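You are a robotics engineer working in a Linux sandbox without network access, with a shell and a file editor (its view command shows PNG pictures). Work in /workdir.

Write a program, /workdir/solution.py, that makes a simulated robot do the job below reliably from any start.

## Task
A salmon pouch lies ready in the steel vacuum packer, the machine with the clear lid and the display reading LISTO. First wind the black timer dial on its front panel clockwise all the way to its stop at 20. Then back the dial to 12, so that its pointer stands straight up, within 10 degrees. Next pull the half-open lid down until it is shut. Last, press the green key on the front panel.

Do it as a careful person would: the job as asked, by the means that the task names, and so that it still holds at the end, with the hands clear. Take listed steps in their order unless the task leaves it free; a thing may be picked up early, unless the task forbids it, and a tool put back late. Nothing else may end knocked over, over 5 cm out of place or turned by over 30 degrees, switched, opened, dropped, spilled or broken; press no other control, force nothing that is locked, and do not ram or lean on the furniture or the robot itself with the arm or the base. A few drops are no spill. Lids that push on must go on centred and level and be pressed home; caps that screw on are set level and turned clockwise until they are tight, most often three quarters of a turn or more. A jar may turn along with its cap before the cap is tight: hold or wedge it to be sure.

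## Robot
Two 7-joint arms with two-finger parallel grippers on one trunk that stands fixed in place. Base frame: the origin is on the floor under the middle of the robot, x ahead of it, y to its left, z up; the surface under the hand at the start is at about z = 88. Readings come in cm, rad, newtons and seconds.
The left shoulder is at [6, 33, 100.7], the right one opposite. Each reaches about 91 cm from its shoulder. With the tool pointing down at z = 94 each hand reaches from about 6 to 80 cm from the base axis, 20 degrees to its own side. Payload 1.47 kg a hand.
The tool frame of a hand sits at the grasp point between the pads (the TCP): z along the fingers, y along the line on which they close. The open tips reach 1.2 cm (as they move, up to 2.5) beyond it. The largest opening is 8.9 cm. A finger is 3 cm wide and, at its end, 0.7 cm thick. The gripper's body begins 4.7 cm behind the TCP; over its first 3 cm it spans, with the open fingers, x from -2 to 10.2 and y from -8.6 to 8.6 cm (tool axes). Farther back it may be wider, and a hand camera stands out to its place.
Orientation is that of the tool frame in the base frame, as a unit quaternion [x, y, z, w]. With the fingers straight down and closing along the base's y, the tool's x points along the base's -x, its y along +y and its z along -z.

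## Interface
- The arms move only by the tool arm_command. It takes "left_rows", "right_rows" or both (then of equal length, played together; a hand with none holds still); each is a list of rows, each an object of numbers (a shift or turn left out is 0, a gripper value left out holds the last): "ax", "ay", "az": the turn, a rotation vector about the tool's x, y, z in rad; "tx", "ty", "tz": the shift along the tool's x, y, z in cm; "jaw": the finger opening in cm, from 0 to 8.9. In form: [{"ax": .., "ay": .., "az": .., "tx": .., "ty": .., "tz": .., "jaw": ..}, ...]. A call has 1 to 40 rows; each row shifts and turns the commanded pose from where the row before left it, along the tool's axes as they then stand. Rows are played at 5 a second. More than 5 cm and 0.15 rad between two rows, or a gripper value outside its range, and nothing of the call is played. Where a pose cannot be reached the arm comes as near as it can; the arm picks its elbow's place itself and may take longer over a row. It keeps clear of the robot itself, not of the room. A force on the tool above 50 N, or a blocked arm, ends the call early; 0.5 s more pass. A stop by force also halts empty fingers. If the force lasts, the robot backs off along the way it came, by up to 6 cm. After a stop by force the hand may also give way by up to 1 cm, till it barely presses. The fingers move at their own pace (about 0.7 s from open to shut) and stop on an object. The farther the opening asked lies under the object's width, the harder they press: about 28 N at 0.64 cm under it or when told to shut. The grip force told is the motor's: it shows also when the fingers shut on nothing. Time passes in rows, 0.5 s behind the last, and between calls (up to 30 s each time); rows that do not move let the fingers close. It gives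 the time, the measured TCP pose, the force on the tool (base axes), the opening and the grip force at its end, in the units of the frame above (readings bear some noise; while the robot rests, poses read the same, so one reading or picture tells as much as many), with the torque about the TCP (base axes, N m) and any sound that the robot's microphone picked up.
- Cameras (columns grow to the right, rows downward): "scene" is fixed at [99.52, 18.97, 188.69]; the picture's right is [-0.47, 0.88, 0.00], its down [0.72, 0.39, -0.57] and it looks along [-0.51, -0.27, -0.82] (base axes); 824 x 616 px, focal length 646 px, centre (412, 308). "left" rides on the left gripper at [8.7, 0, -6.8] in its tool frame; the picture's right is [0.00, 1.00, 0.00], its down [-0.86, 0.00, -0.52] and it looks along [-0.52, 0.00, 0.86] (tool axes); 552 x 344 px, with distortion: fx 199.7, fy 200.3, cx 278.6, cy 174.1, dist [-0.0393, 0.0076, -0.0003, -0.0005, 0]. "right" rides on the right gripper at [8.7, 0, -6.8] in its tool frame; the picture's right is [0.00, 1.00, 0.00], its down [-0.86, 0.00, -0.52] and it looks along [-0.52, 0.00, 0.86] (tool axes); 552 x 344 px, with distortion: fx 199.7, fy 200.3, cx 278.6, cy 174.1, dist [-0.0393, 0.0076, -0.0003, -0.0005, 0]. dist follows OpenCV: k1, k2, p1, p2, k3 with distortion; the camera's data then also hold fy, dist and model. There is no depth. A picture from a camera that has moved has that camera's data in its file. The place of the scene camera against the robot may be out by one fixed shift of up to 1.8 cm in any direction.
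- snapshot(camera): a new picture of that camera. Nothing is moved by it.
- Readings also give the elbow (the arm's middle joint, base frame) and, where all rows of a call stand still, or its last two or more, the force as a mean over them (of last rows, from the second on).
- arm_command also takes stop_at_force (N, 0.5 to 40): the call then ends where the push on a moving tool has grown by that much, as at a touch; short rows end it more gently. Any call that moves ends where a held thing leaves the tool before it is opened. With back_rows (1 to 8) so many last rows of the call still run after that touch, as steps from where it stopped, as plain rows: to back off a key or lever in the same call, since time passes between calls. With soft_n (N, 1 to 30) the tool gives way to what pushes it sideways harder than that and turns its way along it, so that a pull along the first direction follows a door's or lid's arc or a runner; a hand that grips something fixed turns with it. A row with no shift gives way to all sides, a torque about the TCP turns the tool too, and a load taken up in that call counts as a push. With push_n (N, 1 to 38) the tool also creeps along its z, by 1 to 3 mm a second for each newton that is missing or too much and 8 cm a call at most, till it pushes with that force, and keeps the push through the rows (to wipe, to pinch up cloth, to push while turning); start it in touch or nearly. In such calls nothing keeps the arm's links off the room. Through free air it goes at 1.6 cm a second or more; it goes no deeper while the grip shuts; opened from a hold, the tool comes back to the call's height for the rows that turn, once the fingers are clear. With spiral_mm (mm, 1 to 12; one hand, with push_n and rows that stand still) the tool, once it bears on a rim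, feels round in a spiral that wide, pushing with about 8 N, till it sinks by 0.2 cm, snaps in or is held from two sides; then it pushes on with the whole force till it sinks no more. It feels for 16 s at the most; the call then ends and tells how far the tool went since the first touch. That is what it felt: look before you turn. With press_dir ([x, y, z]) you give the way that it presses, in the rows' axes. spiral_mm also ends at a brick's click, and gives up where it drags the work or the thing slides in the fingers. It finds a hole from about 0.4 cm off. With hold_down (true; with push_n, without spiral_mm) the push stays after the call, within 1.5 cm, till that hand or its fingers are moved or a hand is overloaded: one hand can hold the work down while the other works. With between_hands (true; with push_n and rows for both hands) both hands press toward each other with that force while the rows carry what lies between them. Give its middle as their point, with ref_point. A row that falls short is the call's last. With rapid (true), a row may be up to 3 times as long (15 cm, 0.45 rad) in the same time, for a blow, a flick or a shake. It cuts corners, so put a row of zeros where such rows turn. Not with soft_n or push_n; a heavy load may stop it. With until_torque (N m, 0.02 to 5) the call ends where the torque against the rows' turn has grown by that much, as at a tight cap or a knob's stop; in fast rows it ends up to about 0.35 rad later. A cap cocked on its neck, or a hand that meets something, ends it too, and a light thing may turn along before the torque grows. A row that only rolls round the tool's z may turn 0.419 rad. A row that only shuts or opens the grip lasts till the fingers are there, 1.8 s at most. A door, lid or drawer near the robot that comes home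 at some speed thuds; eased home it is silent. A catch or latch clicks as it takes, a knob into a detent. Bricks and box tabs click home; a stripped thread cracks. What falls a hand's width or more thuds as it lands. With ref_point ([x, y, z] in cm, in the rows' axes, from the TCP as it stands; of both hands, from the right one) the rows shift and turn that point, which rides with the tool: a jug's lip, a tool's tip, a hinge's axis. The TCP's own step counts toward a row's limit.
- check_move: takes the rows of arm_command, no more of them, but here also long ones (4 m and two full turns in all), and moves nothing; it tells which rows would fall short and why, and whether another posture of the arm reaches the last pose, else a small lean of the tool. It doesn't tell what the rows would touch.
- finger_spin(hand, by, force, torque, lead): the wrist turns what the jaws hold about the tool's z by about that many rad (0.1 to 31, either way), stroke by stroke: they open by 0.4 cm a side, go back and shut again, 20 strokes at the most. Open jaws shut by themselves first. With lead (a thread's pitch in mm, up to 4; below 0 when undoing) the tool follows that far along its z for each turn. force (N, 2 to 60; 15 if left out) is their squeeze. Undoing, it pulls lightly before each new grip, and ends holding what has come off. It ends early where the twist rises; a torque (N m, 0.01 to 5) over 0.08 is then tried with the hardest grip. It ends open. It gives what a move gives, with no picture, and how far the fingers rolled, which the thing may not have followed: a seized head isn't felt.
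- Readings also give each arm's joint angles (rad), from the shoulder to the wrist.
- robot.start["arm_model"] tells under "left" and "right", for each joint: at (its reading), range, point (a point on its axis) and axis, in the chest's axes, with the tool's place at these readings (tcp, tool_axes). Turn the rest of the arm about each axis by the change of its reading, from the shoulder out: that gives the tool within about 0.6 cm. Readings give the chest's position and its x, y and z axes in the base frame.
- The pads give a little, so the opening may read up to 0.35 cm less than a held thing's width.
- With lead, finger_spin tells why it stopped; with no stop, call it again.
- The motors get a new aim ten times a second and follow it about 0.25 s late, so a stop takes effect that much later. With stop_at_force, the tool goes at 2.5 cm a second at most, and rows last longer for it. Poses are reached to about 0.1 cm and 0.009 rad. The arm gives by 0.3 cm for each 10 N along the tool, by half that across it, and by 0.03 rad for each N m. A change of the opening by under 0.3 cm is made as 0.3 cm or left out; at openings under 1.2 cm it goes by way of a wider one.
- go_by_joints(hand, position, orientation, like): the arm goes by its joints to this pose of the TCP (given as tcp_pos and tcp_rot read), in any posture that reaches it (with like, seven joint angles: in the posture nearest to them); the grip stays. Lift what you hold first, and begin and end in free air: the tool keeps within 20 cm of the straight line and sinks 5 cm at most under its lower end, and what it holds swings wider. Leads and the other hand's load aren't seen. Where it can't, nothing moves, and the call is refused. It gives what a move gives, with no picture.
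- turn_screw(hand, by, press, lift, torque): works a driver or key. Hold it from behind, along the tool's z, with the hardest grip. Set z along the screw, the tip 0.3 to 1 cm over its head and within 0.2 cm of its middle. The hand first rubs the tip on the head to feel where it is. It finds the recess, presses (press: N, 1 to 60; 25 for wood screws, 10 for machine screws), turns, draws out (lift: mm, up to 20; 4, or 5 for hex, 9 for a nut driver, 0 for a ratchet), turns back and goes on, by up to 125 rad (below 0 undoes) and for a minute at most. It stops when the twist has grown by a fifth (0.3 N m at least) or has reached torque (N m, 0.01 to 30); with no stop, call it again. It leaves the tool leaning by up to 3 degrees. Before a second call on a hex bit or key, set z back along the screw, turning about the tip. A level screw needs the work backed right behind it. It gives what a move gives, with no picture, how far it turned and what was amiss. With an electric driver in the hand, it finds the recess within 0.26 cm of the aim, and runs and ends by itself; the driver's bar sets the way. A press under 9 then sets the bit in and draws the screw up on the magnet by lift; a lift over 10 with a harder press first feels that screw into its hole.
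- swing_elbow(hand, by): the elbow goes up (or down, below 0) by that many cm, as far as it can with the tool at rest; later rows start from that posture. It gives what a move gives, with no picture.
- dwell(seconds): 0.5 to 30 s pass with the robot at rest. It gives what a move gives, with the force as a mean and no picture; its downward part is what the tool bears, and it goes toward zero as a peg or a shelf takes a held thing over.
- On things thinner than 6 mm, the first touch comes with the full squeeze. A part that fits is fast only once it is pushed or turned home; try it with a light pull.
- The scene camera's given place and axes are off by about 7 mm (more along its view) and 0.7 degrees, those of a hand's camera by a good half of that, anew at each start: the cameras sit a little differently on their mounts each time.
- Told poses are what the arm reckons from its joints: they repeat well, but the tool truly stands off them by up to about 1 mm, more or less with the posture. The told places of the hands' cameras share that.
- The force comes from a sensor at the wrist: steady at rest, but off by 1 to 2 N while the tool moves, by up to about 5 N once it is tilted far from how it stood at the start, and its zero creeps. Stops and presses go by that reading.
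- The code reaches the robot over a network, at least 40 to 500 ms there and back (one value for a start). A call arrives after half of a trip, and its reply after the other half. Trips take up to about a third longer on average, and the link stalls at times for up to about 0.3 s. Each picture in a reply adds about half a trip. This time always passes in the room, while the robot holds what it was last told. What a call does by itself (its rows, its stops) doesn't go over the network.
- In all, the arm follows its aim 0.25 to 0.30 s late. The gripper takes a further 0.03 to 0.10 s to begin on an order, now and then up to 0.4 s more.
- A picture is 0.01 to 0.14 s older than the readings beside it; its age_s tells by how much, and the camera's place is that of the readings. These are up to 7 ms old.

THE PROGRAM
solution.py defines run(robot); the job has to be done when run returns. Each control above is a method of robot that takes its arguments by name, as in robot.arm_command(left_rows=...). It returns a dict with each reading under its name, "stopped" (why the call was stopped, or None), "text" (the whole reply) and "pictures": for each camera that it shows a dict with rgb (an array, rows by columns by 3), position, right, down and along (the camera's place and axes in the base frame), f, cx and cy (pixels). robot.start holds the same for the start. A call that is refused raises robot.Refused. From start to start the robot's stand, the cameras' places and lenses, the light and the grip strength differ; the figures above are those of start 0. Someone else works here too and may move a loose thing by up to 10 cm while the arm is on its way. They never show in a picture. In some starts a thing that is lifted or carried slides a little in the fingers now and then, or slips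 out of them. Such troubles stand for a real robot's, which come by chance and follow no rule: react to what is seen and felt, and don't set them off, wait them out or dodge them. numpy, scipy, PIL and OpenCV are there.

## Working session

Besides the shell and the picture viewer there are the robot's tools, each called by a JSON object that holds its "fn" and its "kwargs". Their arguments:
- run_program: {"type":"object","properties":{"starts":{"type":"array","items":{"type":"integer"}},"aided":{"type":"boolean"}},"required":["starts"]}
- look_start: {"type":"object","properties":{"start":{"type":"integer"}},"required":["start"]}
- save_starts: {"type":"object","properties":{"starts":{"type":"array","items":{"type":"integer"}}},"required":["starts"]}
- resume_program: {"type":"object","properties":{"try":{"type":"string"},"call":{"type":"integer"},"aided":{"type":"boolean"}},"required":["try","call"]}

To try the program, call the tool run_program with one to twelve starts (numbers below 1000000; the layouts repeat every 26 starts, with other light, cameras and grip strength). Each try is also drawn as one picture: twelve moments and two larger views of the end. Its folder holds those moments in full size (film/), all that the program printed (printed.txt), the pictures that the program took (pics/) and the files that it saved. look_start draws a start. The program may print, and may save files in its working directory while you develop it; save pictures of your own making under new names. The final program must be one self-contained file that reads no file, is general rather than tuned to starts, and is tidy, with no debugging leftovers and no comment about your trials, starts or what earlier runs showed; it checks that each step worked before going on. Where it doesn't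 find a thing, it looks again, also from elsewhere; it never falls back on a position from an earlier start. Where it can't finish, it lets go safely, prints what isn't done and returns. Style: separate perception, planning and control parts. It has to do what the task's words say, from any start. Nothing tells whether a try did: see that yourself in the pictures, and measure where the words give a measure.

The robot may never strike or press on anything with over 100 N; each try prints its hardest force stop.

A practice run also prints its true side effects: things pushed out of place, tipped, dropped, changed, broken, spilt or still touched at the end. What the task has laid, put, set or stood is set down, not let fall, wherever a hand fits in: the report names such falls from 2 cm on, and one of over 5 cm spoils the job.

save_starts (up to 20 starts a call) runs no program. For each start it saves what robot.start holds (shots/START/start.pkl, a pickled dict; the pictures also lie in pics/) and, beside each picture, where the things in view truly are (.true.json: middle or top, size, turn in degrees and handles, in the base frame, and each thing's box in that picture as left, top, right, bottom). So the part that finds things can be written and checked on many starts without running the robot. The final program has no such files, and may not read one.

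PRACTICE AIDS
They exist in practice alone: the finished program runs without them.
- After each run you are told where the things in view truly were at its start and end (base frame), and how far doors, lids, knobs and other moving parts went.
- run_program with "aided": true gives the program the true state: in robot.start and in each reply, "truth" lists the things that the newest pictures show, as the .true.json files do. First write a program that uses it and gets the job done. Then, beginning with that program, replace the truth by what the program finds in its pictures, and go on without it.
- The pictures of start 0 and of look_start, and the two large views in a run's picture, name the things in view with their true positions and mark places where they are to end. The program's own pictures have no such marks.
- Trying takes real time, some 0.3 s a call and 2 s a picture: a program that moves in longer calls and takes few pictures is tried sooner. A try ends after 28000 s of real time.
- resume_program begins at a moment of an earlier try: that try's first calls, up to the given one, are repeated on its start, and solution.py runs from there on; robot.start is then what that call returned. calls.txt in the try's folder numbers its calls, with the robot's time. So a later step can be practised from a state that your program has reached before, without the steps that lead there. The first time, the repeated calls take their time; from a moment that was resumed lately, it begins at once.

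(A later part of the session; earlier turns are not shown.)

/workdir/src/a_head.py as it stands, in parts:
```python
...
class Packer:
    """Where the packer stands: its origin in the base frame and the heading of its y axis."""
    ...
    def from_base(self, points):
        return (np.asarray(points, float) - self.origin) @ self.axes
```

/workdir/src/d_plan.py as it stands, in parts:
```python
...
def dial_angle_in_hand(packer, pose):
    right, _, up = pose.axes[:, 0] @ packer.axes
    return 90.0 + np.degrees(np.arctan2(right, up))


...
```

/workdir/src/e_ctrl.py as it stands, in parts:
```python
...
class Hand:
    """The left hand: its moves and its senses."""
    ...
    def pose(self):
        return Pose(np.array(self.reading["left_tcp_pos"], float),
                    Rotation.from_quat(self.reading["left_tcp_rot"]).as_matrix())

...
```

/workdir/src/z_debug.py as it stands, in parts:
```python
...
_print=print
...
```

{"fn": "run_program", "kwargs": {"starts": [104,131,158,190,219,246,273,300,335,358,383,393]}}

```text
start 104: the program ran to its end; ended at 101 s after 60 calls; force stops 0; side effects: none; picture: runs/014_start104/film.png
truly, at the start (base frame, cm): vacuum time dial middle [78.7, -0.9, 96.5], turned to 0.0 degrees (shut 0.0, open 180.0); vacuum packer lid middle [87.7, -31.2, 123.0], turned to 25.0 degrees (shut 0.0, open 60.0); vacuum start key middle [61.0, -19.9, 96.5], slid to -0.0 (shut 0.0, open 0.5); vacuum stop key middle [56.4, -24.5, 96.5], slid to -0.0 (shut 0.0, open 0.5); ice bowl middle [30.8, -52.0, 92.5], turned 45.0 degrees
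truly, at the end (base frame, cm): vacuum time dial middle [78.7, -0.9, 96.5], turned to 89.8 degrees (shut 0.0, open 180.0); vacuum packer lid middle [85.6, -29.0, 113.0], turned to -0.0 degrees (shut 0.0, open 60.0); vacuum start key middle [61.0, -19.9, 96.5], slid to -0.0 (shut 0.0, open 0.5); vacuum stop key middle [56.4, -24.5, 96.5], slid to -0.0 (shut 0.0, open 0.5); packing counter first drawer middle [70.5, 0.2, 75.3], slid to 0.0 (shut 0.0, open 34.0); ice bowl middle [30.8, -52.0, 92.5], turned 45.0 degrees
truly, parts that move: vacuum time dial turns from 0 (shut) to 180 (open) degrees: 0 at the start, 0 to 180 on the way, 89.8 at the end; vacuum packer lid turns from 0 (shut) to 60 (open) degrees: 25 at the start, 0 to 25 on the way, -0 at the end; vacuum start key slides from 0 (shut) to 5 (open) mm: -0 at the start, -0 to 5 on the way, -0 at the end; vacuum stop key slides from 0 (shut) to 5 (open) mm: -0 at the start, -0 to -0 on the way, -0 at the end; packing counter first drawer slides from 0 (shut) to 340 (open) mm: 0 at the start, 0 to 0 on the way, 0 at the end
Done: find the packer (its dial is at [79.7 -1.8 96.4])
Done: wind the dial to its stop (the stop was felt at 180 degrees)
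Done: back the dial to 12 (the pointer is 0.1 degrees off upright)
Done: shut the lid (it stands at 0.1 degrees)
Done: press the green key (the display has changed)

start 131: the program ran to its end; ended at 112 s after 60 calls; force stops 0; side effects: none; picture: runs/014_start131/film.png
truly, at the start (base frame, cm): vacuum time dial middle [78.7, 6.2, 96.5], turned to 0.0 degrees (shut 0.0, open 180.0); vacuum packer lid middle [87.7, -24.1, 123.0], turned to 25.0 degrees (shut 0.0, open 60.0); vacuum start key middle [61.0, -12.9, 96.5], slid to -0.0 (shut 0.0, open 0.5); ice bowl middle [30.8, -45.0, 92.5], turned 45.0 degrees; vacuum stop key middle [56.4, -17.5, 96.5], slid to -0.0 (shut 0.0, open 0.5)
truly, at the end (base frame, cm): vacuum time dial middle [78.7, 6.2, 96.5], turned to 90.1 degrees (shut 0.0, open 180.0); vacuum packer lid middle [85.6, -22.0, 113.0], turned to -0.0 degrees (shut 0.0, open 60.0); vacuum start key middle [61.0, -12.9, 96.5], slid to -0.0 (shut 0.0, open 0.5); vacuum stop key middle [56.4, -17.5, 96.5], slid to -0.0 (shut 0.0, open 0.5); ice bowl middle [30.8, -45.0, 92.5], turned 45.0 degrees; packing counter first drawer middle [70.5, 7.3, 75.3], slid to 0.0 (shut 0.0, open 34.0)
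truly, parts that move: vacuum time dial turns from 0 (shut) to 180 (open) degrees: 0 at the start, 0 to 180 on the way, 90.1 at the end; vacuum packer lid turns from 0 (shut) to 60 (open) degrees: 25 at the start, 0 to 25 on the way, -0 at the end; vacuum start key slides from 0 (shut) to 5 (open) mm: -0 at the start, -0 to 5 on the way, -0 at the end; vacuum stop key slides from 0 (shut) to 5 (open) mm: -0 at the start, -0 to -0 on the way, -0 at the end; packing counter first drawer slides from 0 (shut) to 340 (open) mm: 0 at the start, 0 to 0 on the way, 0 at the end
Done: find the packer (its dial is at [79.7  5.2 96.5])
Done: wind the dial to its stop (the stop was felt at 180 degrees)
Done: back the dial to 12 (the pointer is 0.1 degrees off upright)
Done: shut the lid (it stands at 0.1 degrees)
Done: press the green key (the display has changed)

start 158: the program ran to its end; ended at 99 s after 60 calls; force stops 0; side effects: none; picture: runs/014_start158/film.png
truly, at the start (base frame, cm): vacuum time dial middle [75.1, 2.6, 96.5], turned to 0.0 degrees (shut 0.0, open 180.0); vacuum packer lid middle [84.2, -27.6, 123.0], turned to 25.0 degrees (shut 0.0, open 60.0); vacuum start key middle [57.4, -16.4, 96.5], slid to -0.0 (shut 0.0, open 0.5); vacuum stop key middle [52.8, -21.0, 96.5], slid to -0.0 (shut 0.0, open 0.5); ice bowl middle [27.3, -48.5, 92.5], turned 45.0 degrees
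truly, at the end (base frame, cm): vacuum time dial middle [75.1, 2.6, 96.5], turned to 90.0 degrees (shut 0.0, open 180.0); vacuum packer lid middle [82.1, -25.5, 113.0], turned to -0.0 degrees (shut 0.0, open 60.0); vacuum start key middle [57.4, -16.4, 96.5], slid to -0.0 (shut 0.0, open 0.5); vacuum stop key middle [52.8, -21.0, 96.5], slid to -0.0 (shut 0.0, open 0.5); packing counter first drawer middle [67.0, 3.7, 75.3], slid to 0.0 (shut 0.0, open 34.0); ice bowl middle [27.3, -48.5, 92.5], turned 45.0 degrees
truly, parts that move: vacuum time dial turns from 0 (shut) to 180 (open) degrees: 0 at the start, 0 to 180 on the way, 90 at the end; vacuum packer lid turns from 0 (shut) to 60 (open) degrees: 25 at the start, -0 to 25 on the way, -0 at the end; vacuum start key slides from 0 (shut) to 5 (open) mm: -0 at the start, -0 to 5 on the way, -0 at the end; vacuum stop key slides from 0 (shut) to 5 (open) mm: -0 at the start, -0 to -0 on the way, -0 at the end; packing counter first drawer slides from 0 (shut) to 340 (open) mm: 0 at the start, 0 to 0 on the way, 0 at the end
Done: find the packer (its dial is at [76.   1.9 96.5])
Done: wind the dial to its stop (the stop was felt at 180 degrees)
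Done: back the dial to 12 (the pointer is 0.2 degrees off upright)
Done: shut the lid (it stands at 0.0 degrees)
Done: press the green key (the display has changed)

start 190: the program ran to its end; ended at 105 s after 61 calls; force stops 0; side effects: none; picture: runs/014_start190/film.png
truly, at the start (base frame, cm): vacuum time dial middle [82.2, 2.6, 96.5], turned to 0.0 degrees (shut 0.0, open 180.0); vacuum packer lid middle [91.3, -27.6, 123.0], turned to 25.0 degrees (shut 0.0, open 60.0); vacuum start key middle [64.5, -16.4, 96.5], slid to -0.0 (shut 0.0, open 0.5); ice bowl middle [34.4, -48.5, 92.5], turned 45.0 degrees; vacuum stop key middle [59.9, -21.0, 96.5], slid to -0.0 (shut 0.0, open 0.5)
truly, at the end (base frame, cm): vacuum time dial middle [82.2, 2.6, 96.5], turned to 89.8 degrees (shut 0.0, open 180.0); vacuum packer lid middle [89.1, -25.5, 113.0], turned to -0.0 degrees (shut 0.0, open 60.0); vacuum start key middle [64.5, -16.4, 96.5], slid to -0.0 (shut 0.0, open 0.5); vacuum stop key middle [59.9, -21.0, 96.5], slid to -0.0 (shut 0.0, open 0.5); packing counter first drawer middle [74.0, 3.7, 75.3], slid to 0.0 (shut 0.0, open 34.0); ice bowl middle [34.4, -48.5, 92.5], turned 45.0 degrees
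truly, parts that move: vacuum time dial turns from 0 (shut) to 180 (open) degrees: 0 at the start, 0 to 180 on the way, 89.8 at the end; vacuum packer lid turns from 0 (shut) to 60 (open) degrees: 25 at the start, -0 to 25 on the way, -0 at the end; vacuum start key slides from 0 (shut) to 5 (open) mm: -0 at the start, -0 to 5 on the way, -0 at the end; vacuum stop key slides from 0 (shut) to 5 (open) mm: -0 at the start, -0 to -0 on the way, -0 at the end; packing counter first drawer slides from 0 (shut) to 340 (open) mm: 0 at the start, 0 to 0 on the way, 0 at the end
Done: find the packer (its dial is at [82.6  2.3 96.6])
Done: wind the dial to its stop (the stop was felt at 180 degrees)
Done: back the dial to 12 (the pointer is 0.1 degrees off upright)
Done: shut the lid (it stands at 0.1 degrees)
Done: press the green key (the display has changed)

start 219: the program ran to its end; ended at 110 s after 62 calls; force stops 0; side effects: none; picture: runs/014_start219/film.png
truly, at the start (base frame, cm): vacuum time dial middle [82.2, 2.6, 96.5], turned to 0.0 degrees (shut 0.0, open 180.0); vacuum packer lid middle [91.3, -27.6, 123.0], turned to 25.0 degrees (shut 0.0, open 60.0); vacuum start key middle [64.5, -16.4, 96.5], slid to -0.0 (shut 0.0, open 0.5); ice bowl middle [34.4, -48.5, 92.5], turned 45.0 degrees; vacuum stop key middle [59.9, -21.0, 96.5], slid to -0.0 (shut 0.0, open 0.5)
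truly, at the end (base frame, cm): vacuum time dial middle [82.2, 2.6, 96.5], turned to 90.1 degrees (shut 0.0, open 180.0); vacuum packer lid middle [89.1, -25.5, 113.0], turned to -0.0 degrees (shut 0.0, open 60.0); vacuum start key middle [64.5, -16.4, 96.5], slid to -0.0 (shut 0.0, open 0.5); vacuum stop key middle [59.9, -21.0, 96.5], slid to -0.0 (shut 0.0, open 0.5); packing counter first drawer middle [74.0, 3.7, 75.3], slid to 0.0 (shut 0.0, open 34.0); ice bowl middle [34.4, -48.5, 92.5], turned 45.0 degrees
truly, parts that move: vacuum time dial turns from 0 (shut) to 180 (open) degrees: 0 at the start, 0 to 180 on the way, 90.1 at the end; vacuum packer lid turns from 0 (shut) to 60 (open) degrees: 25 at the start, -0 to 25 on the way, -0 at the end; vacuum start key slides from 0 (shut) to 5 (open) mm: -0 at the start, -0 to 5 on the way, -0 at the end; vacuum stop key slides from 0 (shut) to 5 (open) mm: -0 at the start, -0 to -0 on the way, -0 at the end; packing counter first drawer slides from 0 (shut) to 340 (open) mm: 0 at the start, 0 to 0 on the way, 0 at the end
Done: find the packer (its dial is at [83.4  1.2 96.6])
Done: wind the dial to its stop (the stop was felt at 180 degrees)
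Done: back the dial to 12 (the pointer is 0.0 degrees off upright)
Done: shut the lid (it stands at 0.1 degrees)
Done: press the green key (the display has changed)

start 246: the program ran to its end; ended at 133 s after 77 calls; force stops 0; side effects: none; picture: runs/014_start246/film.png
truly, at the start (base frame, cm): vacuum time dial middle [78.7, -0.9, 96.5], turned to 0.0 degrees (shut 0.0, open 180.0); vacuum packer lid middle [87.7, -31.2, 123.0], turned to 25.0 degrees (shut 0.0, open 60.0); vacuum start key middle [61.0, -19.9, 96.5], slid to -0.0 (shut 0.0, open 0.5); vacuum stop key middle [56.4, -24.5, 96.5], slid to -0.0 (shut 0.0, open 0.5); ice bowl middle [30.8, -52.0, 92.5], turned 45.0 degrees
truly, at the end (base frame, cm): vacuum time dial middle [78.7, -0.9, 96.5], turned to 90.0 degrees (shut 0.0, open 180.0); vacuum packer lid middle [85.6, -29.0, 113.0], turned to -0.0 degrees (shut 0.0, open 60.0); vacuum start key middle [61.0, -19.9, 96.5], slid to -0.0 (shut 0.0, open 0.5); vacuum stop key middle [56.4, -24.5, 96.5], slid to -0.0 (shut 0.0, open 0.5); packing counter first drawer middle [70.5, 0.2, 75.3], slid to 0.0 (shut 0.0, open 34.0); ice bowl middle [30.8, -52.0, 92.5], turned 45.0 degrees
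truly, parts that move: vacuum time dial turns from 0 (shut) to 180 (open) degrees: 0 at the start, 0 to 180 on the way, 90 at the end; vacuum packer lid turns from 0 (shut) to 60 (open) degrees: 25 at the start, -0 to 25 on the way, -0 at the end; vacuum start key slides from 0 (shut) to 5 (open) mm: -0 at the start, -0 to 5 on the way, -0 at the end; vacuum stop key slides from 0 (shut) to 5 (open) mm: -0 at the start, -0 to -0 on the way, -0 at the end; packing counter first drawer slides from 0 (shut) to 340 (open) mm: 0 at the start, 0 to 0 on the way, 0 at the end
Done: find the packer (its dial is at [79.6 -1.7 96.5])
Could not wind the dial to its stop: its stop wasn't felt
Done: wind the dial to its stop (the stop was felt at 180 degrees)
Done: back the dial to 12 (the pointer is 0.2 degrees off upright)
Done: shut the lid (it stands at 0.1 degrees)
Done: press the green key (the display has changed)

start 273: the program ran to its end; ended at 109 s after 60 calls; force stops 0; side effects: none; picture: runs/014_start273/film.png
truly, at the start (base frame, cm): vacuum time dial middle [78.7, 6.2, 96.5], turned to 0.0 degrees (shut 0.0, open 180.0); vacuum packer lid middle [87.7, -24.1, 123.0], turned to 25.0 degrees (shut 0.0, open 60.0); vacuum start key middle [61.0, -12.9, 96.5], slid to -0.0 (shut 0.0, open 0.5); ice bowl middle [30.8, -45.0, 92.5], turned 45.0 degrees; vacuum stop key middle [56.4, -17.5, 96.5], slid to -0.0 (shut 0.0, open 0.5)
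truly, at the end (base frame, cm): vacuum time dial middle [78.7, 6.2, 96.5], turned to 89.9 degrees (shut 0.0, open 180.0); vacuum packer lid middle [85.6, -22.0, 113.0], turned to -0.0 degrees (shut 0.0, open 60.0); vacuum start key middle [61.0, -12.9, 96.5], slid to -0.0 (shut 0.0, open 0.5); vacuum stop key middle [56.4, -17.5, 96.5], slid to -0.0 (shut 0.0, open 0.5); ice bowl middle [30.8, -45.0, 92.5], turned 45.0 degrees; packing counter first drawer middle [70.5, 7.3, 75.3], slid to 0.0 (shut 0.0, open 34.0)
truly, parts that move: vacuum time dial turns from 0 (shut) to 180 (open) degrees: 0 at the start, 0 to 180 on the way, 89.9 at the end; vacuum packer lid turns from 0 (shut) to 60 (open) degrees: 25 at the start, -0 to 25 on the way, -0 at the end; vacuum start key slides from 0 (shut) to 5 (open) mm: -0 at the start, -0 to 5 on the way, -0 at the end; vacuum stop key slides from 0 (shut) to 5 (open) mm: -0 at the start, -0 to -0 on the way, -0 at the end; packing counter first drawer slides from 0 (shut) to 340 (open) mm: 0 at the start, 0 to 0 on the way, 0 at the end
Done: find the packer (its dial is at [79.7  5.2 96.5])
Done: wind the dial to its stop (the stop was felt at 180 degrees)
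Done: back the dial to 12 (the pointer is 0.2 degrees off upright)
Done: shut the lid (it stands at 0.0 degrees)
Done: press the green key (the display has changed)

start 300: the program ran to its end; ended at 105 s after 61 calls; force stops 0; side effects: none; picture: runs/014_start300/film.png
truly, at the start (base frame, cm): vacuum time dial middle [75.1, 2.6, 96.5], turned to 0.0 degrees (shut 0.0, open 180.0); vacuum packer lid middle [84.2, -27.6, 123.0], turned to 25.0 degrees (shut 0.0, open 60.0); vacuum start key middle [57.4, -16.4, 96.5], slid to -0.0 (shut 0.0, open 0.5); vacuum stop key middle [52.8, -21.0, 96.5], slid to -0.0 (shut 0.0, open 0.5); ice bowl middle [27.3, -48.5, 92.5], turned 45.0 degrees
truly, at the end (base frame, cm): vacuum time dial middle [75.1, 2.6, 96.5], turned to 89.8 degrees (shut 0.0, open 180.0); vacuum packer lid middle [82.1, -25.5, 113.0], turned to -0.0 degrees (shut 0.0, open 60.0); vacuum start key middle [57.4, -16.4, 96.5], slid to -0.0 (shut 0.0, open 0.5); vacuum stop key middle [52.8, -21.0, 96.5], slid to -0.0 (shut 0.0, open 0.5); packing counter first drawer middle [67.0, 3.7, 75.3], slid to 0.0 (shut 0.0, open 34.0); ice bowl middle [27.3, -48.5, 92.5], turned 45.0 degrees
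truly, parts that move: vacuum time dial turns from 0 (shut) to 180 (open) degrees: 0 at the start, 0 to 180 on the way, 89.8 at the end; vacuum packer lid turns from 0 (shut) to 60 (open) degrees: 25 at the start, -0 to 25 on the way, -0 at the end; vacuum start key slides from 0 (shut) to 5 (open) mm: -0 at the start, -0 to 5 on the way, -0 at the end; vacuum stop key slides from 0 (shut) to 5 (open) mm: -0 at the start, -0 to -0 on the way, -0 at the end; packing counter first drawer slides from 0 (shut) to 340 (open) mm: 0 at the start, 0 to 0 on the way, 0 at the end
Done: find the packer (its dial is at [76.2  1.6 96.5])
Done: wind the dial to its stop (the stop was felt at 180 degrees)
Done: back the dial to 12 (the pointer is 0.0 degrees off upright)
Done: shut the lid (it stands at 0.1 degrees)
Done: press the green key (the display has changed)

start 335: the program ran to its end; ended at 96 s after 61 calls; force stops 0; side effects: none; picture: runs/014_start335/film.png
truly, at the start (base frame, cm): vacuum time dial middle [82.2, 2.6, 96.5], turned to 0.0 degrees (shut 0.0, open 180.0); vacuum packer lid middle [91.3, -27.6, 123.0], turned to 25.0 degrees (shut 0.0, open 60.0); vacuum start key middle [64.5, -16.4, 96.5], slid to -0.0 (shut 0.0, open 0.5); ice bowl middle [34.4, -48.5, 92.5], turned 45.0 degrees; vacuum stop key middle [59.9, -21.0, 96.5], slid to -0.0 (shut 0.0, open 0.5)
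truly, at the end (base frame, cm): vacuum time dial middle [82.2, 2.6, 96.5], turned to 90.3 degrees (shut 0.0, open 180.0); vacuum packer lid middle [89.1, -25.5, 113.0], turned to -0.0 degrees (shut 0.0, open 60.0); vacuum start key middle [64.5, -16.4, 96.5], slid to -0.0 (shut 0.0, open 0.5); vacuum stop key middle [59.9, -21.0, 96.5], slid to -0.0 (shut 0.0, open 0.5); packing counter first drawer middle [74.0, 3.7, 75.3], slid to 0.0 (shut 0.0, open 34.0); ice bowl middle [34.4, -48.5, 92.5], turned 45.0 degrees
truly, parts that move: vacuum time dial turns from 0 (shut) to 180 (open) degrees: 0 at the start, 0 to 180 on the way, 90.3 at the end; vacuum packer lid turns from 0 (shut) to 60 (open) degrees: 25 at the start, 0 to 25 on the way, -0 at the end; vacuum start key slides from 0 (shut) to 5 (open) mm: -0 at the start, -0 to 5 on the way, -0 at the end; vacuum stop key slides from 0 (shut) to 5 (open) mm: -0 at the start, -0 to -0 on the way, -0 at the end; packing counter first drawer slides from 0 (shut) to 340 (open) mm: 0 at the start, 0 to 0 on the way, 0 at the end
Done: find the packer (its dial is at [83.7  1.4 96.4])
Done: wind the dial to its stop (the stop was felt at 180 degrees)
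Done: back the dial to 12 (the pointer is 0.5 degrees off upright)
Done: shut the lid (it stands at 0.1 degrees)
Done: press the green key (the display has changed)

start 358: the program ran to its end; ended at 106 s after 61 calls; force stops 0; side effects: none; picture: runs/014_start358/film.png
truly, at the start (base frame, cm): vacuum time dial middle [75.1, 2.6, 96.5], turned to 0.0 degrees (shut 0.0, open 180.0); vacuum packer lid middle [84.2, -27.6, 123.0], turned to 25.0 degrees (shut 0.0, open 60.0); vacuum start key middle [57.4, -16.4, 96.5], slid to -0.0 (shut 0.0, open 0.5); vacuum stop key middle [52.8, -21.0, 96.5], slid to -0.0 (shut 0.0, open 0.5); ice bowl middle [27.3, -48.5, 92.5], turned 45.0 degrees
truly, at the end (base frame, cm): vacuum time dial middle [75.1, 2.6, 96.5], turned to 89.8 degrees (shut 0.0, open 180.0); vacuum packer lid middle [82.1, -25.5, 113.0], turned to -0.0 degrees (shut 0.0, open 60.0); vacuum start key middle [57.4, -16.4, 96.5], slid to -0.0 (shut 0.0, open 0.5); vacuum stop key middle [52.8, -21.0, 96.5], slid to -0.0 (shut 0.0, open 0.5); packing counter first drawer middle [67.0, 3.7, 75.3], slid to 0.0 (shut 0.0, open 34.0); ice bowl middle [27.3, -48.5, 92.5], turned 45.0 degrees
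truly, parts that move: vacuum time dial turns from 0 (shut) to 180 (open) degrees: 0 at the start, 0 to 180 on the way, 89.8 at the end; vacuum packer lid turns from 0 (shut) to 60 (open) degrees: 25 at the start, -0 to 25 on the way, -0 at the end; vacuum start key slides from 0 (shut) to 5 (open) mm: -0 at the start, -0 to 5 on the way, -0 at the end; vacuum stop key slides from 0 (shut) to 5 (open) mm: -0 at the start, -0 to -0 on the way, -0 at the end; packing counter first drawer slides from 0 (shut) to 340 (open) mm: 0 at the start, 0 to 0 on the way, 0 at the end
Done: find the packer (its dial is at [76.2  1.7 96.6])
Done: wind the dial to its stop (the stop was felt at 180 degrees)
Done: back the dial to 12 (the pointer is 0.2 degrees off upright)
Done: shut the lid (it stands at 0.0 degrees)
Done: press the green key (the display has changed)

start 383: the program ran to its end; ended at 108 s after 62 calls; force stops 0; side effects: none; picture: runs/014_start383/film.png
truly, at the start (base frame, cm): vacuum time dial middle [78.7, 6.2, 96.5], turned to 0.0 degrees (shut 0.0, open 180.0); vacuum packer lid middle [87.7, -24.1, 123.0], turned to 25.0 degrees (shut 0.0, open 60.0); vacuum start key middle [61.0, -12.9, 96.5], slid to -0.0 (shut 0.0, open 0.5); ice bowl middle [30.8, -45.0, 92.5], turned 45.0 degrees; vacuum stop key middle [56.4, -17.5, 96.5], slid to -0.0 (shut 0.0, open 0.5)
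truly, at the end (base frame, cm): vacuum time dial middle [78.7, 6.2, 96.5], turned to 89.9 degrees (shut 0.0, open 180.0); vacuum packer lid middle [85.6, -22.0, 113.0], turned to -0.0 degrees (shut 0.0, open 60.0); vacuum start key middle [61.0, -12.9, 96.5], slid to -0.0 (shut 0.0, open 0.5); vacuum stop key middle [56.4, -17.5, 96.5], slid to -0.0 (shut 0.0, open 0.5); ice bowl middle [30.8, -45.0, 92.5], turned 45.0 degrees; packing counter first drawer middle [70.5, 7.3, 75.3], slid to 0.0 (shut 0.0, open 34.0)
truly, parts that move: vacuum time dial turns from 0 (shut) to 180 (open) degrees: 0 at the start, 0 to 180 on the way, 89.9 at the end; vacuum packer lid turns from 0 (shut) to 60 (open) degrees: 25 at the start, 0 to 25 on the way, -0 at the end; vacuum start key slides from 0 (shut) to 5 (open) mm: -0 at the start, -0 to 5 on the way, -0 at the end; vacuum stop key slides from 0 (shut) to 5 (open) mm: -0 at the start, -0 to -0 on the way, -0 at the end; packing counter first drawer slides from 0 (shut) to 340 (open) mm: 0 at the start, 0 to 0 on the way, 0 at the end
Done: find the packer (its dial is at [79.1  5.8 96.5])
Done: wind the dial to its stop (the stop was felt at 180 degrees)
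Done: back the dial to 12 (the pointer is 0.1 degrees off upright)
Done: shut the lid (it stands at 0.1 degrees)
Done: press the green key (the display has changed)

start 393: the program ran to its end; ended at 116 s after 60 calls; force stops 0; side effects: none; picture: runs/014_start393/film.png
truly, at the start (base frame, cm): vacuum time dial middle [78.7, -0.9, 96.5], turned to 0.0 degrees (shut 0.0, open 180.0); vacuum packer lid middle [87.7, -31.2, 123.0], turned to 25.0 degrees (shut 0.0, open 60.0); vacuum start key middle [61.0, -19.9, 96.5], slid to -0.0 (shut 0.0, open 0.5); vacuum stop key middle [56.4, -24.5, 96.5], slid to -0.0 (shut 0.0, open 0.5); ice bowl middle [30.8, -52.0, 92.5], turned 45.0 degrees
truly, at the end (base frame, cm): vacuum time dial middle [78.7, -0.9, 96.5], turned to 90.2 degrees (shut 0.0, open 180.0); vacuum packer lid middle [85.6, -29.0, 113.0], turned to -0.0 degrees (shut 0.0, open 60.0); vacuum start key middle [61.0, -19.9, 96.5], slid to -0.0 (shut 0.0, open 0.5); vacuum stop key middle [56.4, -24.5, 96.5], slid to -0.0 (shut 0.0, open 0.5); packing counter first drawer middle [70.5, 0.2, 75.3], slid to 0.0 (shut 0.0, open 34.0); ice bowl middle [30.8, -52.0, 92.5], turned 45.0 degrees
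truly, parts that move: vacuum time dial turns from 0 (shut) to 180 (open) degrees: 0 at the start, 0 to 180 on the way, 90.2 at the end; vacuum packer lid turns from 0 (shut) to 60 (open) degrees: 25 at the start, -0 to 25 on the way, -0 at the end; vacuum start key slides from 0 (shut) to 5 (open) mm: -0 at the start, -0 to 5 on the way, -0 at the end; vacuum stop key slides from 0 (shut) to 5 (open) mm: -0 at the start, -0 to -0 on the way, -0 at the end; packing counter first drawer slides from 0 (shut) to 340 (open) mm: 0 at the start, 0 to 0 on the way, 0 at the end
Done: find the packer (its dial is at [79.3 -1.6 96.5])
Done: wind the dial to its stop (the stop was felt at 180 degrees)
Done: back the dial to 12 (the pointer is 0.2 degrees off upright)
Done: shut the lid (it stands at 0.1 degrees)
Done: press the green key (the display has changed)
```

```bash
cd /workdir && ls runs/014_start246 && cut -c1-260 runs/014_start246/calls.txt | sed -n 14,50p; cat src/z_debug.py
```

```text
calls.txt
film
film.png
pics
printed.txt
solution.py
14 23.1 s arm_command
15 23.4 s snapshot
16 26.8 s arm_command
17 26.9 s snapshot
18 28.3 s arm_command
19 33.0 s arm_command
20 33.9 s arm_command
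21 35.0 s arm_command
22 36.7 s arm_command
23 38.3 s arm_command
24 40.0 s arm_command
25 41.7 s arm_command
26 43.3 s arm_command
27 44.6 s arm_command
28 47.6 s arm_command
29 50.6 s arm_command
30 54.3 s arm_command
31 55.4 s arm_command
32 56.6 s arm_command
33 58.5 s arm_command
34 62.2 s arm_command
35 64.2 s arm_command
36 64.3 s snapshot
37 67.8 s arm_command
38 67.9 s snapshot
39 69.3 s arm_command
40 74.1 s arm_command
41 75.0 s arm_command
42 76.0 s arm_command
43 77.0 s arm_command
44 79.8 s arm_command
45 81.1 s arm_command
46 82.7 s arm_command
47 84.4 s arm_command
48 86.1 s arm_command
49 87.1 s arm_command
50 88.4 s arm_command


# ---- development harness
np.set_printoptions(precision=2,suppress=True,linewidth=250)
_run=run
class _Spy:
    def __init__(s,robot):
        s._r=robot;s.start=robot.start;s.Refused=robot.Refused;s.T={};s._truth(robot.start);s.pk=None
        if 'vacuum time dial' in s.T: s.pk=Packer(np.array(s.T['vacuum time dial']['pivot']),-45.)
    def _truth(s,x): s.T.update({t['name']:t for t in x.get('truth',[]) or []})
    def __getattr__(s,name):
        f=getattr(s._r,name)
        def g(**k):
            import inspect
            who='/'.join(fr.function for fr in inspect.stack(0)[1:5][::-1] if fr.function not in('run','play','try_move','carry_out'))
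            try: x=f(**k)
            except s.Refused as e:
                print('REFUSED',name,e);raise
            s._truth(x)
            now=[s.T[k]['now'] for k in ('vacuum time dial','vacuum packer lid','vacuum start key') if k in s.T]
            if name=='snapshot': print('   snap',who,now);return x
            if 'left_tcp_pos' not in x: print(name,x['text']);return x
            pk=s.pk or (_JOB[0].tracker.packer if _JOB and _JOB[0].tracker else Packer(np.zeros(3),90.))
            Q=Rotation.from_quat(x['left_tcp_rot']).as_matrix();L=facing(pk,np.zeros(3)).axes
            extra=[l for l in x['text'].split('\n') if not l.startswith(('left_','right_','chest','time_s','left joints','right joints'))]
            print(f"{x['time_s']:.1f} {who} n={len(k.get('left_rows',[]))} p",pk.from_base(x['left_tcp_pos']),'e',Rotation.from_matrix(L.T@Q).as_euler('XYZ',degrees=True).round(1),'F',(np.array(x['left_force'])@pk.axes).round(1),'T',np.array(x['left_ft_torque'])@pk.axes,'w',x['left_grip_width'],'q',np.array(x['left_joint angles']).round(1),*extra)
            return x
        return g
_JOB=[];_SPY=[]
_init=Job.__init__
def _i(self,robot): _init(self,robot);_JOB[:]=[self]
Job.__init__=_i
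_add=PanelTracker.add
def _a(self,view):
    ok=_add(self,view);pk=_SPY[0].pk
    print('   fit',ok,len(self.records[-1][1]) if self.records else 0,pk.from_base(self.packer.origin) if pk else self.packer.origin,round(self.packer.heading+45,2),self.mount[:3],np.degrees(self.mount[3:]))
    if USE_TRUTH: self.packer=pk;self.mount=np.zeros(6);return True
    return ok
PanelTracker.add=_a
_t=PanelTracker.add_touch
def _tt(self,p,d):
    pk=_SPY[0].pk;print('   touch est',self.packer.from_base(p),'true',pk.from_base(p) if pk else None)
    _t(self,p,d);print('   after',pk.from_base(self.packer.origin) if pk else self.packer.origin,round(self.packer.heading+45,2),self.mount[:3])
PanelTracker.add_touch=_tt
def _wrap(fn,name):
    def g(*a):
        x=fn(*a);print('   ',name,x)
        return _SPY[0].T[name]['now'] if USE_TRUTH else x
    return g
read_dial=_wrap(read_dial,'vacuum time dial');read_lid=_wrap(read_lid,'vacuum packer lid')
_print=print
_LOG=[]
def print(*a):
    s=' '.join(map(str,a));_LOG.append(s)
    if s.startswith(('Done','Could','Not','REF')): _print(s)
def run(robot):
    _SPY[:]=[_Spy(robot)]
    try: _run(_SPY[0])
    finally: open('log.txt','w').write('\n'.join(_LOG)+'\n')
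```

View /workdir/runs/014_start246/film.png

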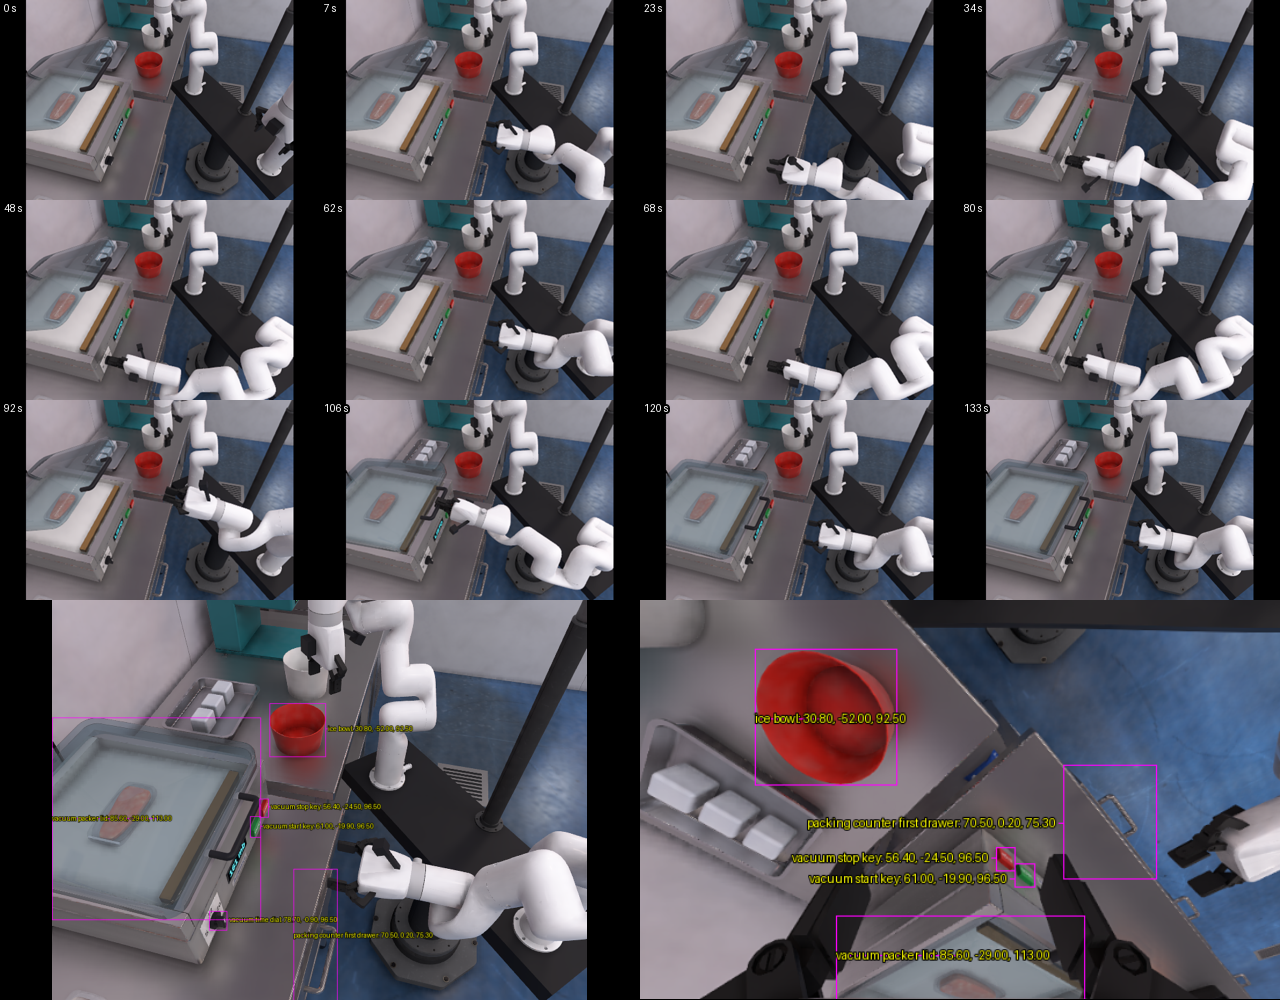

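```bash
cd /workdir && cp solution.py final_v1.py && cat build.sh && ./build.sh debug && tail -3 solution.py
```

```text
#!/bin/bash
# usage: build.sh final | debug | truth [extra file]
cd /workdir
cat src/a_head.py src/b_perc.py src/c_fine.py src/d_plan.py src/e_ctrl.py src/f_job.py > solution.py
if [ "$1" != final ]; then cat src/z_debug.py >> solution.py; [ "$1" = truth ] && echo USE_TRUTH=True >> solution.py || echo USE_TRUTH=False >> solution.py; fi
[ -n "$2" ] && cat $2 >> solution.py
python3 -c "import solution"
    try: _run(_SPY[0])
    finally: open('log.txt','w').write('\n'.join(_LOG)+'\n')
USE_TRUTH=False
```

{"fn": "run_program", "kwargs": {"starts": [246], "aided": true}}

```text
start 246: the program ran to its end; ended at 101 s after 61 calls; force stops 0; side effects: none; picture: runs/015_start246/film.png
truly, at the start (base frame, cm): vacuum time dial middle [78.7, -0.9, 96.5], turned to 0.0 degrees (shut 0.0, open 180.0); vacuum packer lid middle [87.7, -31.2, 123.0], turned to 25.0 degrees (shut 0.0, open 60.0); vacuum start key middle [61.0, -19.9, 96.5], slid to -0.0 (shut 0.0, open 0.5); vacuum stop key middle [56.4, -24.5, 96.5], slid to -0.0 (shut 0.0, open 0.5); ice bowl middle [30.8, -52.0, 92.5], turned 45.0 degrees
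truly, at the end (base frame, cm): vacuum time dial middle [78.7, -0.9, 96.5], turned to 90.2 degrees (shut 0.0, open 180.0); vacuum packer lid middle [85.6, -29.0, 113.0], turned to -0.0 degrees (shut 0.0, open 60.0); vacuum start key middle [61.0, -19.9, 96.5], slid to -0.0 (shut 0.0, open 0.5); vacuum stop key middle [56.4, -24.5, 96.5], slid to -0.0 (shut 0.0, open 0.5); packing counter first drawer middle [70.5, 0.2, 75.3], slid to 0.0 (shut 0.0, open 34.0); ice bowl middle [30.8, -52.0, 92.5], turned 45.0 degrees
truly, parts that move: vacuum time dial turns from 0 (shut) to 180 (open) degrees: 0 at the start, 0 to 180 on the way, 90.2 at the end; vacuum packer lid turns from 0 (shut) to 60 (open) degrees: 25 at the start, -0 to 25 on the way, -0 at the end; vacuum start key slides from 0 (shut) to 5 (open) mm: -0 at the start, -0 to 5 on the way, -0 at the end; vacuum stop key slides from 0 (shut) to 5 (open) mm: -0 at the start, -0 to -0 on the way, -0 at the end; packing counter first drawer slides from 0 (shut) to 340 (open) mm: 0 at the start, 0 to 0 on the way, 0 at the end
Done: find the packer (its dial is at [79.6 -1.7 96.5])
Done: wind the dial to its stop (the stop was felt at 180 degrees)
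Done: back the dial to 12 (the pointer is 0.3 degrees off upright)
Done: shut the lid (it stands at 0.1 degrees)
Done: press the green key (the display has changed)
```

```bash
cd /workdir && grep -E "wind_dial" runs/015_start246/log.txt | cut -c1-330; cat > /tmp/x3.py <<'EOF'

def run(robot):
    h=Hand(robot);pk=Packer(np.array([79.6,-1.7,96.5]),-45.)
    _print(robot.start['text'])
    _print('angle',dial_angle_in_hand(pk,h.pose), pk.from_base(h.pose.position))
EOF
./build.sh debug /tmp/x3.py
```

```text
33.3 wind_dial/grip_dial/creep n=29 p [-0.02 -3.68  0.  ] e [  0.2  -0.1 -89.5] F [3.  2.4 0.2] T [-0.06  0.03  0.36] w 2.68 q [-0.5  1.7  1.6  1.7 -0.  -0.4 -0.1] stopped in row 21 (left hand): the force on the tool changed by as much as was asked; the commanded pose now lies on the row's line, as far along as the tool got
34.1 wind_dial/grip_dial n=1 p [-0.05 -3.94 -0.01] e [  0.2  -0.1 -89.5] F [3.  2.9 0.2] T [-0.05  0.04  0.39] w 2.68 q [-0.5  1.7  1.6  1.7 -0.  -0.4 -0.1]
37.1 wind_dial/turn_dial n=5 p [-0.06 -3.94 -0.02] e [  0.1   0.1 -57.6] F [3.  2.8 0.1] T [-0.14 -0.01  0.36] w 1.08 q [-0.5  1.6  1.5  1.7 -0.3 -0.4 -0.3]
38.7 wind_dial/turn_dial n=5 p [-0.05 -3.94  0.  ] e [  0.1   0.1 -25.3] F [2.8 2.9 0.1] T [0.04 0.06 0.39] w 1.08 q [-0.5  1.5  1.3  1.6 -0.5 -0.4 -0.6]
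40.4 wind_dial/turn_dial n=5 p [-0.04 -3.94  0.01] e [0.1 0.1 6.3] F [2.8 3.2 0.1] T [ 0.03 -0.06  0.36] w 1.08 q [-0.4  1.4  1.2  1.6 -0.7 -0.5 -0.8] heard: click
42.1 wind_dial/turn_dial n=5 p [-0.02 -3.94  0.01] e [ 0.1  0.2 38.8] F [2.7 3.  0.1] T [-0.04  0.04  0.27] w 1.08 q [-0.3  1.3  1.   1.5 -0.8 -0.6 -1.1]
43.8 wind_dial/turn_dial n=5 p [-0.01 -3.94  0.  ] e [-0.1  0.1 70.6] F [3.7 2.8 0.1] T [-0.05  0.02  0.34] w 1.08 q [-0.2  1.2  0.8  1.5 -0.9 -0.7 -1.4]
45.0 wind_dial/turn_dial n=3 p [ 0.01 -3.94 -0.01] e [-0.   0.1 84. ] F [3.3 3.1 0.2] T [0.03 0.04 0.12] w 1.08 q [-0.2  1.2  0.7  1.4 -0.9 -0.7 -1.5]
47.9 wind_dial n=20 p [ 0.01 -3.94 -0.01] e [ 0.1  0.  90. ] F [3.5 3.5 0.1] T [-0.04  0.01  0.74] w 1.08 q [-0.2  1.2  0.7  1.4 -0.9 -0.7 -1.6] heard: click stopped in row 12 (left hand): the torque grew by the amount asked; the commanded pose is now the measured one
49.1 wind_dial n=12 p [ 0.01 -3.94  0.  ] e [-0.  -0.1 90. ] F [3.3 3.4 0. ] T [-0.01  0.03  0.6 ] w 1.08 q [-0.2  1.2  0.7  1.4 -0.9 -0.7 -1.6] stopped in row 3 (left hand): the torque grew by the amount asked; the commanded pose is now the measured one
```

{"fn": "resume_program", "kwargs": {"try": "014_start246", "call": 28, "aided": true}}

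```text
start 246: the program ran to its end; ended at 48 s after 0 calls; force stops 0; side effects: vacuum time is still touched; picture: runs/016_start246/film.png
truly, at the start (base frame, cm): vacuum time dial middle [78.7, -0.9, 96.5], turned to 0.0 degrees (shut 0.0, open 180.0); vacuum packer lid middle [87.7, -31.2, 123.0], turned to 25.0 degrees (shut 0.0, open 60.0); vacuum start key middle [61.0, -19.9, 96.5], slid to -0.0 (shut 0.0, open 0.5); vacuum stop key middle [56.4, -24.5, 96.5], slid to -0.0 (shut 0.0, open 0.5); ice bowl middle [30.8, -52.0, 92.5], turned 45.0 degrees
truly, at the end (base frame, cm): vacuum time dial middle [78.7, -0.9, 96.5], turned to 180.0 degrees (shut 0.0, open 180.0); vacuum packer lid middle [87.7, -31.2, 123.0], turned to 25.0 degrees (shut 0.0, open 60.0); vacuum start key middle [61.0, -19.9, 96.5], slid to -0.0 (shut 0.0, open 0.5); packing counter first drawer middle [70.5, 0.2, 75.3], slid to 0.0 (shut 0.0, open 34.0); tuna pouch middle [103.7, 12.3, 89.2]; vacuum stop key middle [56.4, -24.5, 96.5], slid to -0.0 (shut 0.0, open 0.5); salmon pouch middle [87.4, -30.8, 107.2]; cod pouch middle [112.9, 3.1, 89.2]; ice bowl middle [30.8, -52.0, 92.5], turned 45.0 degrees
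truly, parts that move: vacuum time dial turns from 0 (shut) to 180 (open) degrees: 0 at the start, 0 to 180 on the way, 180 at the end; vacuum packer lid turns from 0 (shut) to 60 (open) degrees: 25 at the start, 25 to 25 on the way, 25 at the end; vacuum start key slides from 0 (shut) to 5 (open) mm: -0 at the start, -0 to -0 on the way, -0 at the end; vacuum stop key slides from 0 (shut) to 5 (open) mm: -0 at the start, -0 to -0 on the way, -0 at the end; packing counter first drawer slides from 0 (shut) to 340 (open) mm: 0 at the start, 0 to 0 on the way, 0 at the end
time_s: 47.6
left_tcp_pos: [76.81, 1.02, 96.48]
left_tcp_rot: [0.27, -0.653, 0.654, -0.27]
left_force: [-1.4, -6.0, 0.2]
left_ft_torque: [-0.05, 0.12, 0.31]
left_grip_width: 1.08
left_grasp_force: 23.4
left_joint angles: [-0.183, 1.189, 0.684, 1.431, -0.874, -0.723, -1.587]
left_elbow: [34.8, 35.0, 107.83]
right_tcp_pos: [32.74, -33.01, 122.92]
right_tcp_rot: [0.0, 1.0, 0.0, 0.0]
right_force: [-0.3, -0.2, 0.0]
right_ft_torque: [0.03, -0.04, 0.0]
right_grip_width: 8.87
right_grasp_force: 0.1
right_joint angles: [1.136, -0.73, -0.52, 1.726, -0.382, 2.046, -2.59]
right_elbow: [1.61, -48.71, 125.6]
left joints allow a turn about the tool's z of: [3.491, -6.283]
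chest position: [-0.01, 0.01, 100.7]
chest axes: [[1.0, 0.0, 0.0], [0.0, 1.0, 0.0], [0.0, 0.0, 1.0]]
heard: click
stopped in row 12 (left hand): the torque grew by the amount asked; the commanded pose is now the measured one
angle 179.96905790679506 [ 0.05 -3.9  -0.02]
```

{"fn": "resume_program", "kwargs": {"try": "014_start246", "call": 29, "aided": true}}

```text
start 246: the program ran to its end; ended at 51 s after 0 calls; force stops 0; side effects: vacuum time is still touched; picture: runs/017_start246/film.png
truly, at the start (base frame, cm): vacuum time dial middle [78.7, -0.9, 96.5], turned to 0.0 degrees (shut 0.0, open 180.0); vacuum packer lid middle [87.7, -31.2, 123.0], turned to 25.0 degrees (shut 0.0, open 60.0); vacuum start key middle [61.0, -19.9, 96.5], slid to -0.0 (shut 0.0, open 0.5); vacuum stop key middle [56.4, -24.5, 96.5], slid to -0.0 (shut 0.0, open 0.5); ice bowl middle [30.8, -52.0, 92.5], turned 45.0 degrees
truly, at the end (base frame, cm): vacuum time dial middle [78.7, -0.9, 96.5], turned to 180.0 degrees (shut 0.0, open 180.0); vacuum packer lid middle [87.7, -31.2, 123.0], turned to 25.0 degrees (shut 0.0, open 60.0); vacuum start key middle [61.0, -19.9, 96.5], slid to -0.0 (shut 0.0, open 0.5); packing counter first drawer middle [70.5, 0.2, 75.3], slid to 0.0 (shut 0.0, open 34.0); tuna pouch middle [103.7, 12.3, 89.2]; vacuum stop key middle [56.4, -24.5, 96.5], slid to -0.0 (shut 0.0, open 0.5); salmon pouch middle [87.4, -30.8, 107.2]; cod pouch middle [112.9, 3.1, 89.2]; ice bowl middle [30.8, -52.0, 92.5], turned 45.0 degrees
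truly, parts that move: vacuum time dial turns from 0 (shut) to 180 (open) degrees: 0 at the start, 0 to 180 on the way, 180 at the end; vacuum packer lid turns from 0 (shut) to 60 (open) degrees: 25 at the start, 25 to 25 on the way, 25 at the end; vacuum start key slides from 0 (shut) to 5 (open) mm: -0 at the start, -0 to -0 on the way, -0 at the end; vacuum stop key slides from 0 (shut) to 5 (open) mm: -0 at the start, -0 to -0 on the way, -0 at the end; packing counter first drawer slides from 0 (shut) to 340 (open) mm: 0 at the start, 0 to 0 on the way, 0 at the end
time_s: 50.6
left_tcp_pos: [76.81, 1.03, 96.48]
left_tcp_rot: [-0.259, 0.656, -0.65, 0.281]
left_force: [-0.3, -4.4, 0.3]
left_ft_torque: [-0.31, 0.5, 0.57]
left_grip_width: 1.21
left_grasp_force: 23.3
left_joint angles: [-0.175, 1.185, 0.67, 1.426, -0.873, -0.731, -1.607]
left_elbow: [34.8, 34.8, 107.93]
right_tcp_pos: [32.74, -33.01, 122.91]
right_tcp_rot: [0.0, 1.0, 0.0, 0.0]
right_force: [-0.2, -0.1, 0.2]
right_ft_torque: [0.02, -0.03, 0.0]
right_grip_width: 8.87
right_grasp_force: 0.1
right_joint angles: [1.136, -0.73, -0.52, 1.726, -0.382, 2.046, -2.59]
right_elbow: [1.61, -48.71, 125.6]
left joints allow a turn about the tool's z of: [3.491, -6.283]
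chest position: [-0.01, 0.01, 100.7]
chest axes: [[1.0, 0.0, 0.0], [0.0, 1.0, 0.0], [0.0, 0.0, 1.0]]
stopped in row 9 (left hand): the torque grew by the amount asked; the commanded pose is now the measured one
angle 181.83423291381052 [ 0.04 -3.9  -0.02]
```

{"fn": "resume_program", "kwargs": {"try": "014_start246", "call": 30, "aided": true}}

```text
start 246: the program ran to its end; ended at 54 s after 0 calls; force stops 0; side effects: vacuum time is still touched; picture: runs/018_start246/film.png
truly, at the start (base frame, cm): vacuum time dial middle [78.7, -0.9, 96.5], turned to 0.0 degrees (shut 0.0, open 180.0); vacuum packer lid middle [87.7, -31.2, 123.0], turned to 25.0 degrees (shut 0.0, open 60.0); vacuum start key middle [61.0, -19.9, 96.5], slid to -0.0 (shut 0.0, open 0.5); vacuum stop key middle [56.4, -24.5, 96.5], slid to -0.0 (shut 0.0, open 0.5); ice bowl middle [30.8, -52.0, 92.5], turned 45.0 degrees
truly, at the end (base frame, cm): vacuum time dial middle [78.7, -0.9, 96.5], turned to 180.0 degrees (shut 0.0, open 180.0); vacuum packer lid middle [87.7, -31.2, 123.0], turned to 25.0 degrees (shut 0.0, open 60.0); vacuum start key middle [61.0, -19.9, 96.5], slid to -0.0 (shut 0.0, open 0.5); packing counter first drawer middle [70.5, 0.2, 75.3], slid to 0.0 (shut 0.0, open 34.0); tuna pouch middle [103.7, 12.3, 89.2]; vacuum stop key middle [56.4, -24.5, 96.5], slid to -0.0 (shut 0.0, open 0.5); salmon pouch middle [87.4, -30.8, 107.2]; cod pouch middle [112.9, 3.1, 89.2]; ice bowl middle [30.8, -52.0, 92.5], turned 45.0 degrees
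truly, parts that move: vacuum time dial turns from 0 (shut) to 180 (open) degrees: 0 at the start, 0 to 180 on the way, 180 at the end; vacuum packer lid turns from 0 (shut) to 60 (open) degrees: 25 at the start, 25 to 25 on the way, 25 at the end; vacuum start key slides from 0 (shut) to 5 (open) mm: -0 at the start, -0 to -0 on the way, -0 at the end; vacuum stop key slides from 0 (shut) to 5 (open) mm: -0 at the start, -0 to -0 on the way, -0 at the end; packing counter first drawer slides from 0 (shut) to 340 (open) mm: 0 at the start, 0 to 0 on the way, 0 at the end
time_s: 54.3
left_tcp_pos: [76.79, 1.03, 96.47]
left_tcp_rot: [-0.227, 0.668, -0.636, 0.313]
left_force: [0.2, -4.3, 0.2]
left_ft_torque: [-0.57, 0.6, 0.3]
left_grip_width: 1.51
left_grasp_force: 23.4
left_joint angles: [-0.154, 1.173, 0.632, 1.421, -0.867, -0.749, -1.676]
left_elbow: [34.8, 34.3, 108.13]
right_tcp_pos: [32.75, -33.0, 122.92]
right_tcp_rot: [0.0, 1.0, 0.0, 0.0]
right_force: [-0.2, -0.4, 0.1]
right_ft_torque: [0.06, -0.03, 0.0]
right_grip_width: 8.87
right_grasp_force: 0.1
right_joint angles: [1.136, -0.73, -0.52, 1.726, -0.382, 2.046, -2.59]
right_elbow: [1.61, -48.71, 125.6]
left joints allow a turn about the tool's z of: [3.316, -6.283]
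chest position: [-0.01, 0.01, 100.7]
chest axes: [[1.0, 0.0, 0.0], [0.0, 1.0, 0.0], [0.0, 0.0, 1.0]]
angle 187.43467890122434 [ 0.06 -3.92 -0.03]
```

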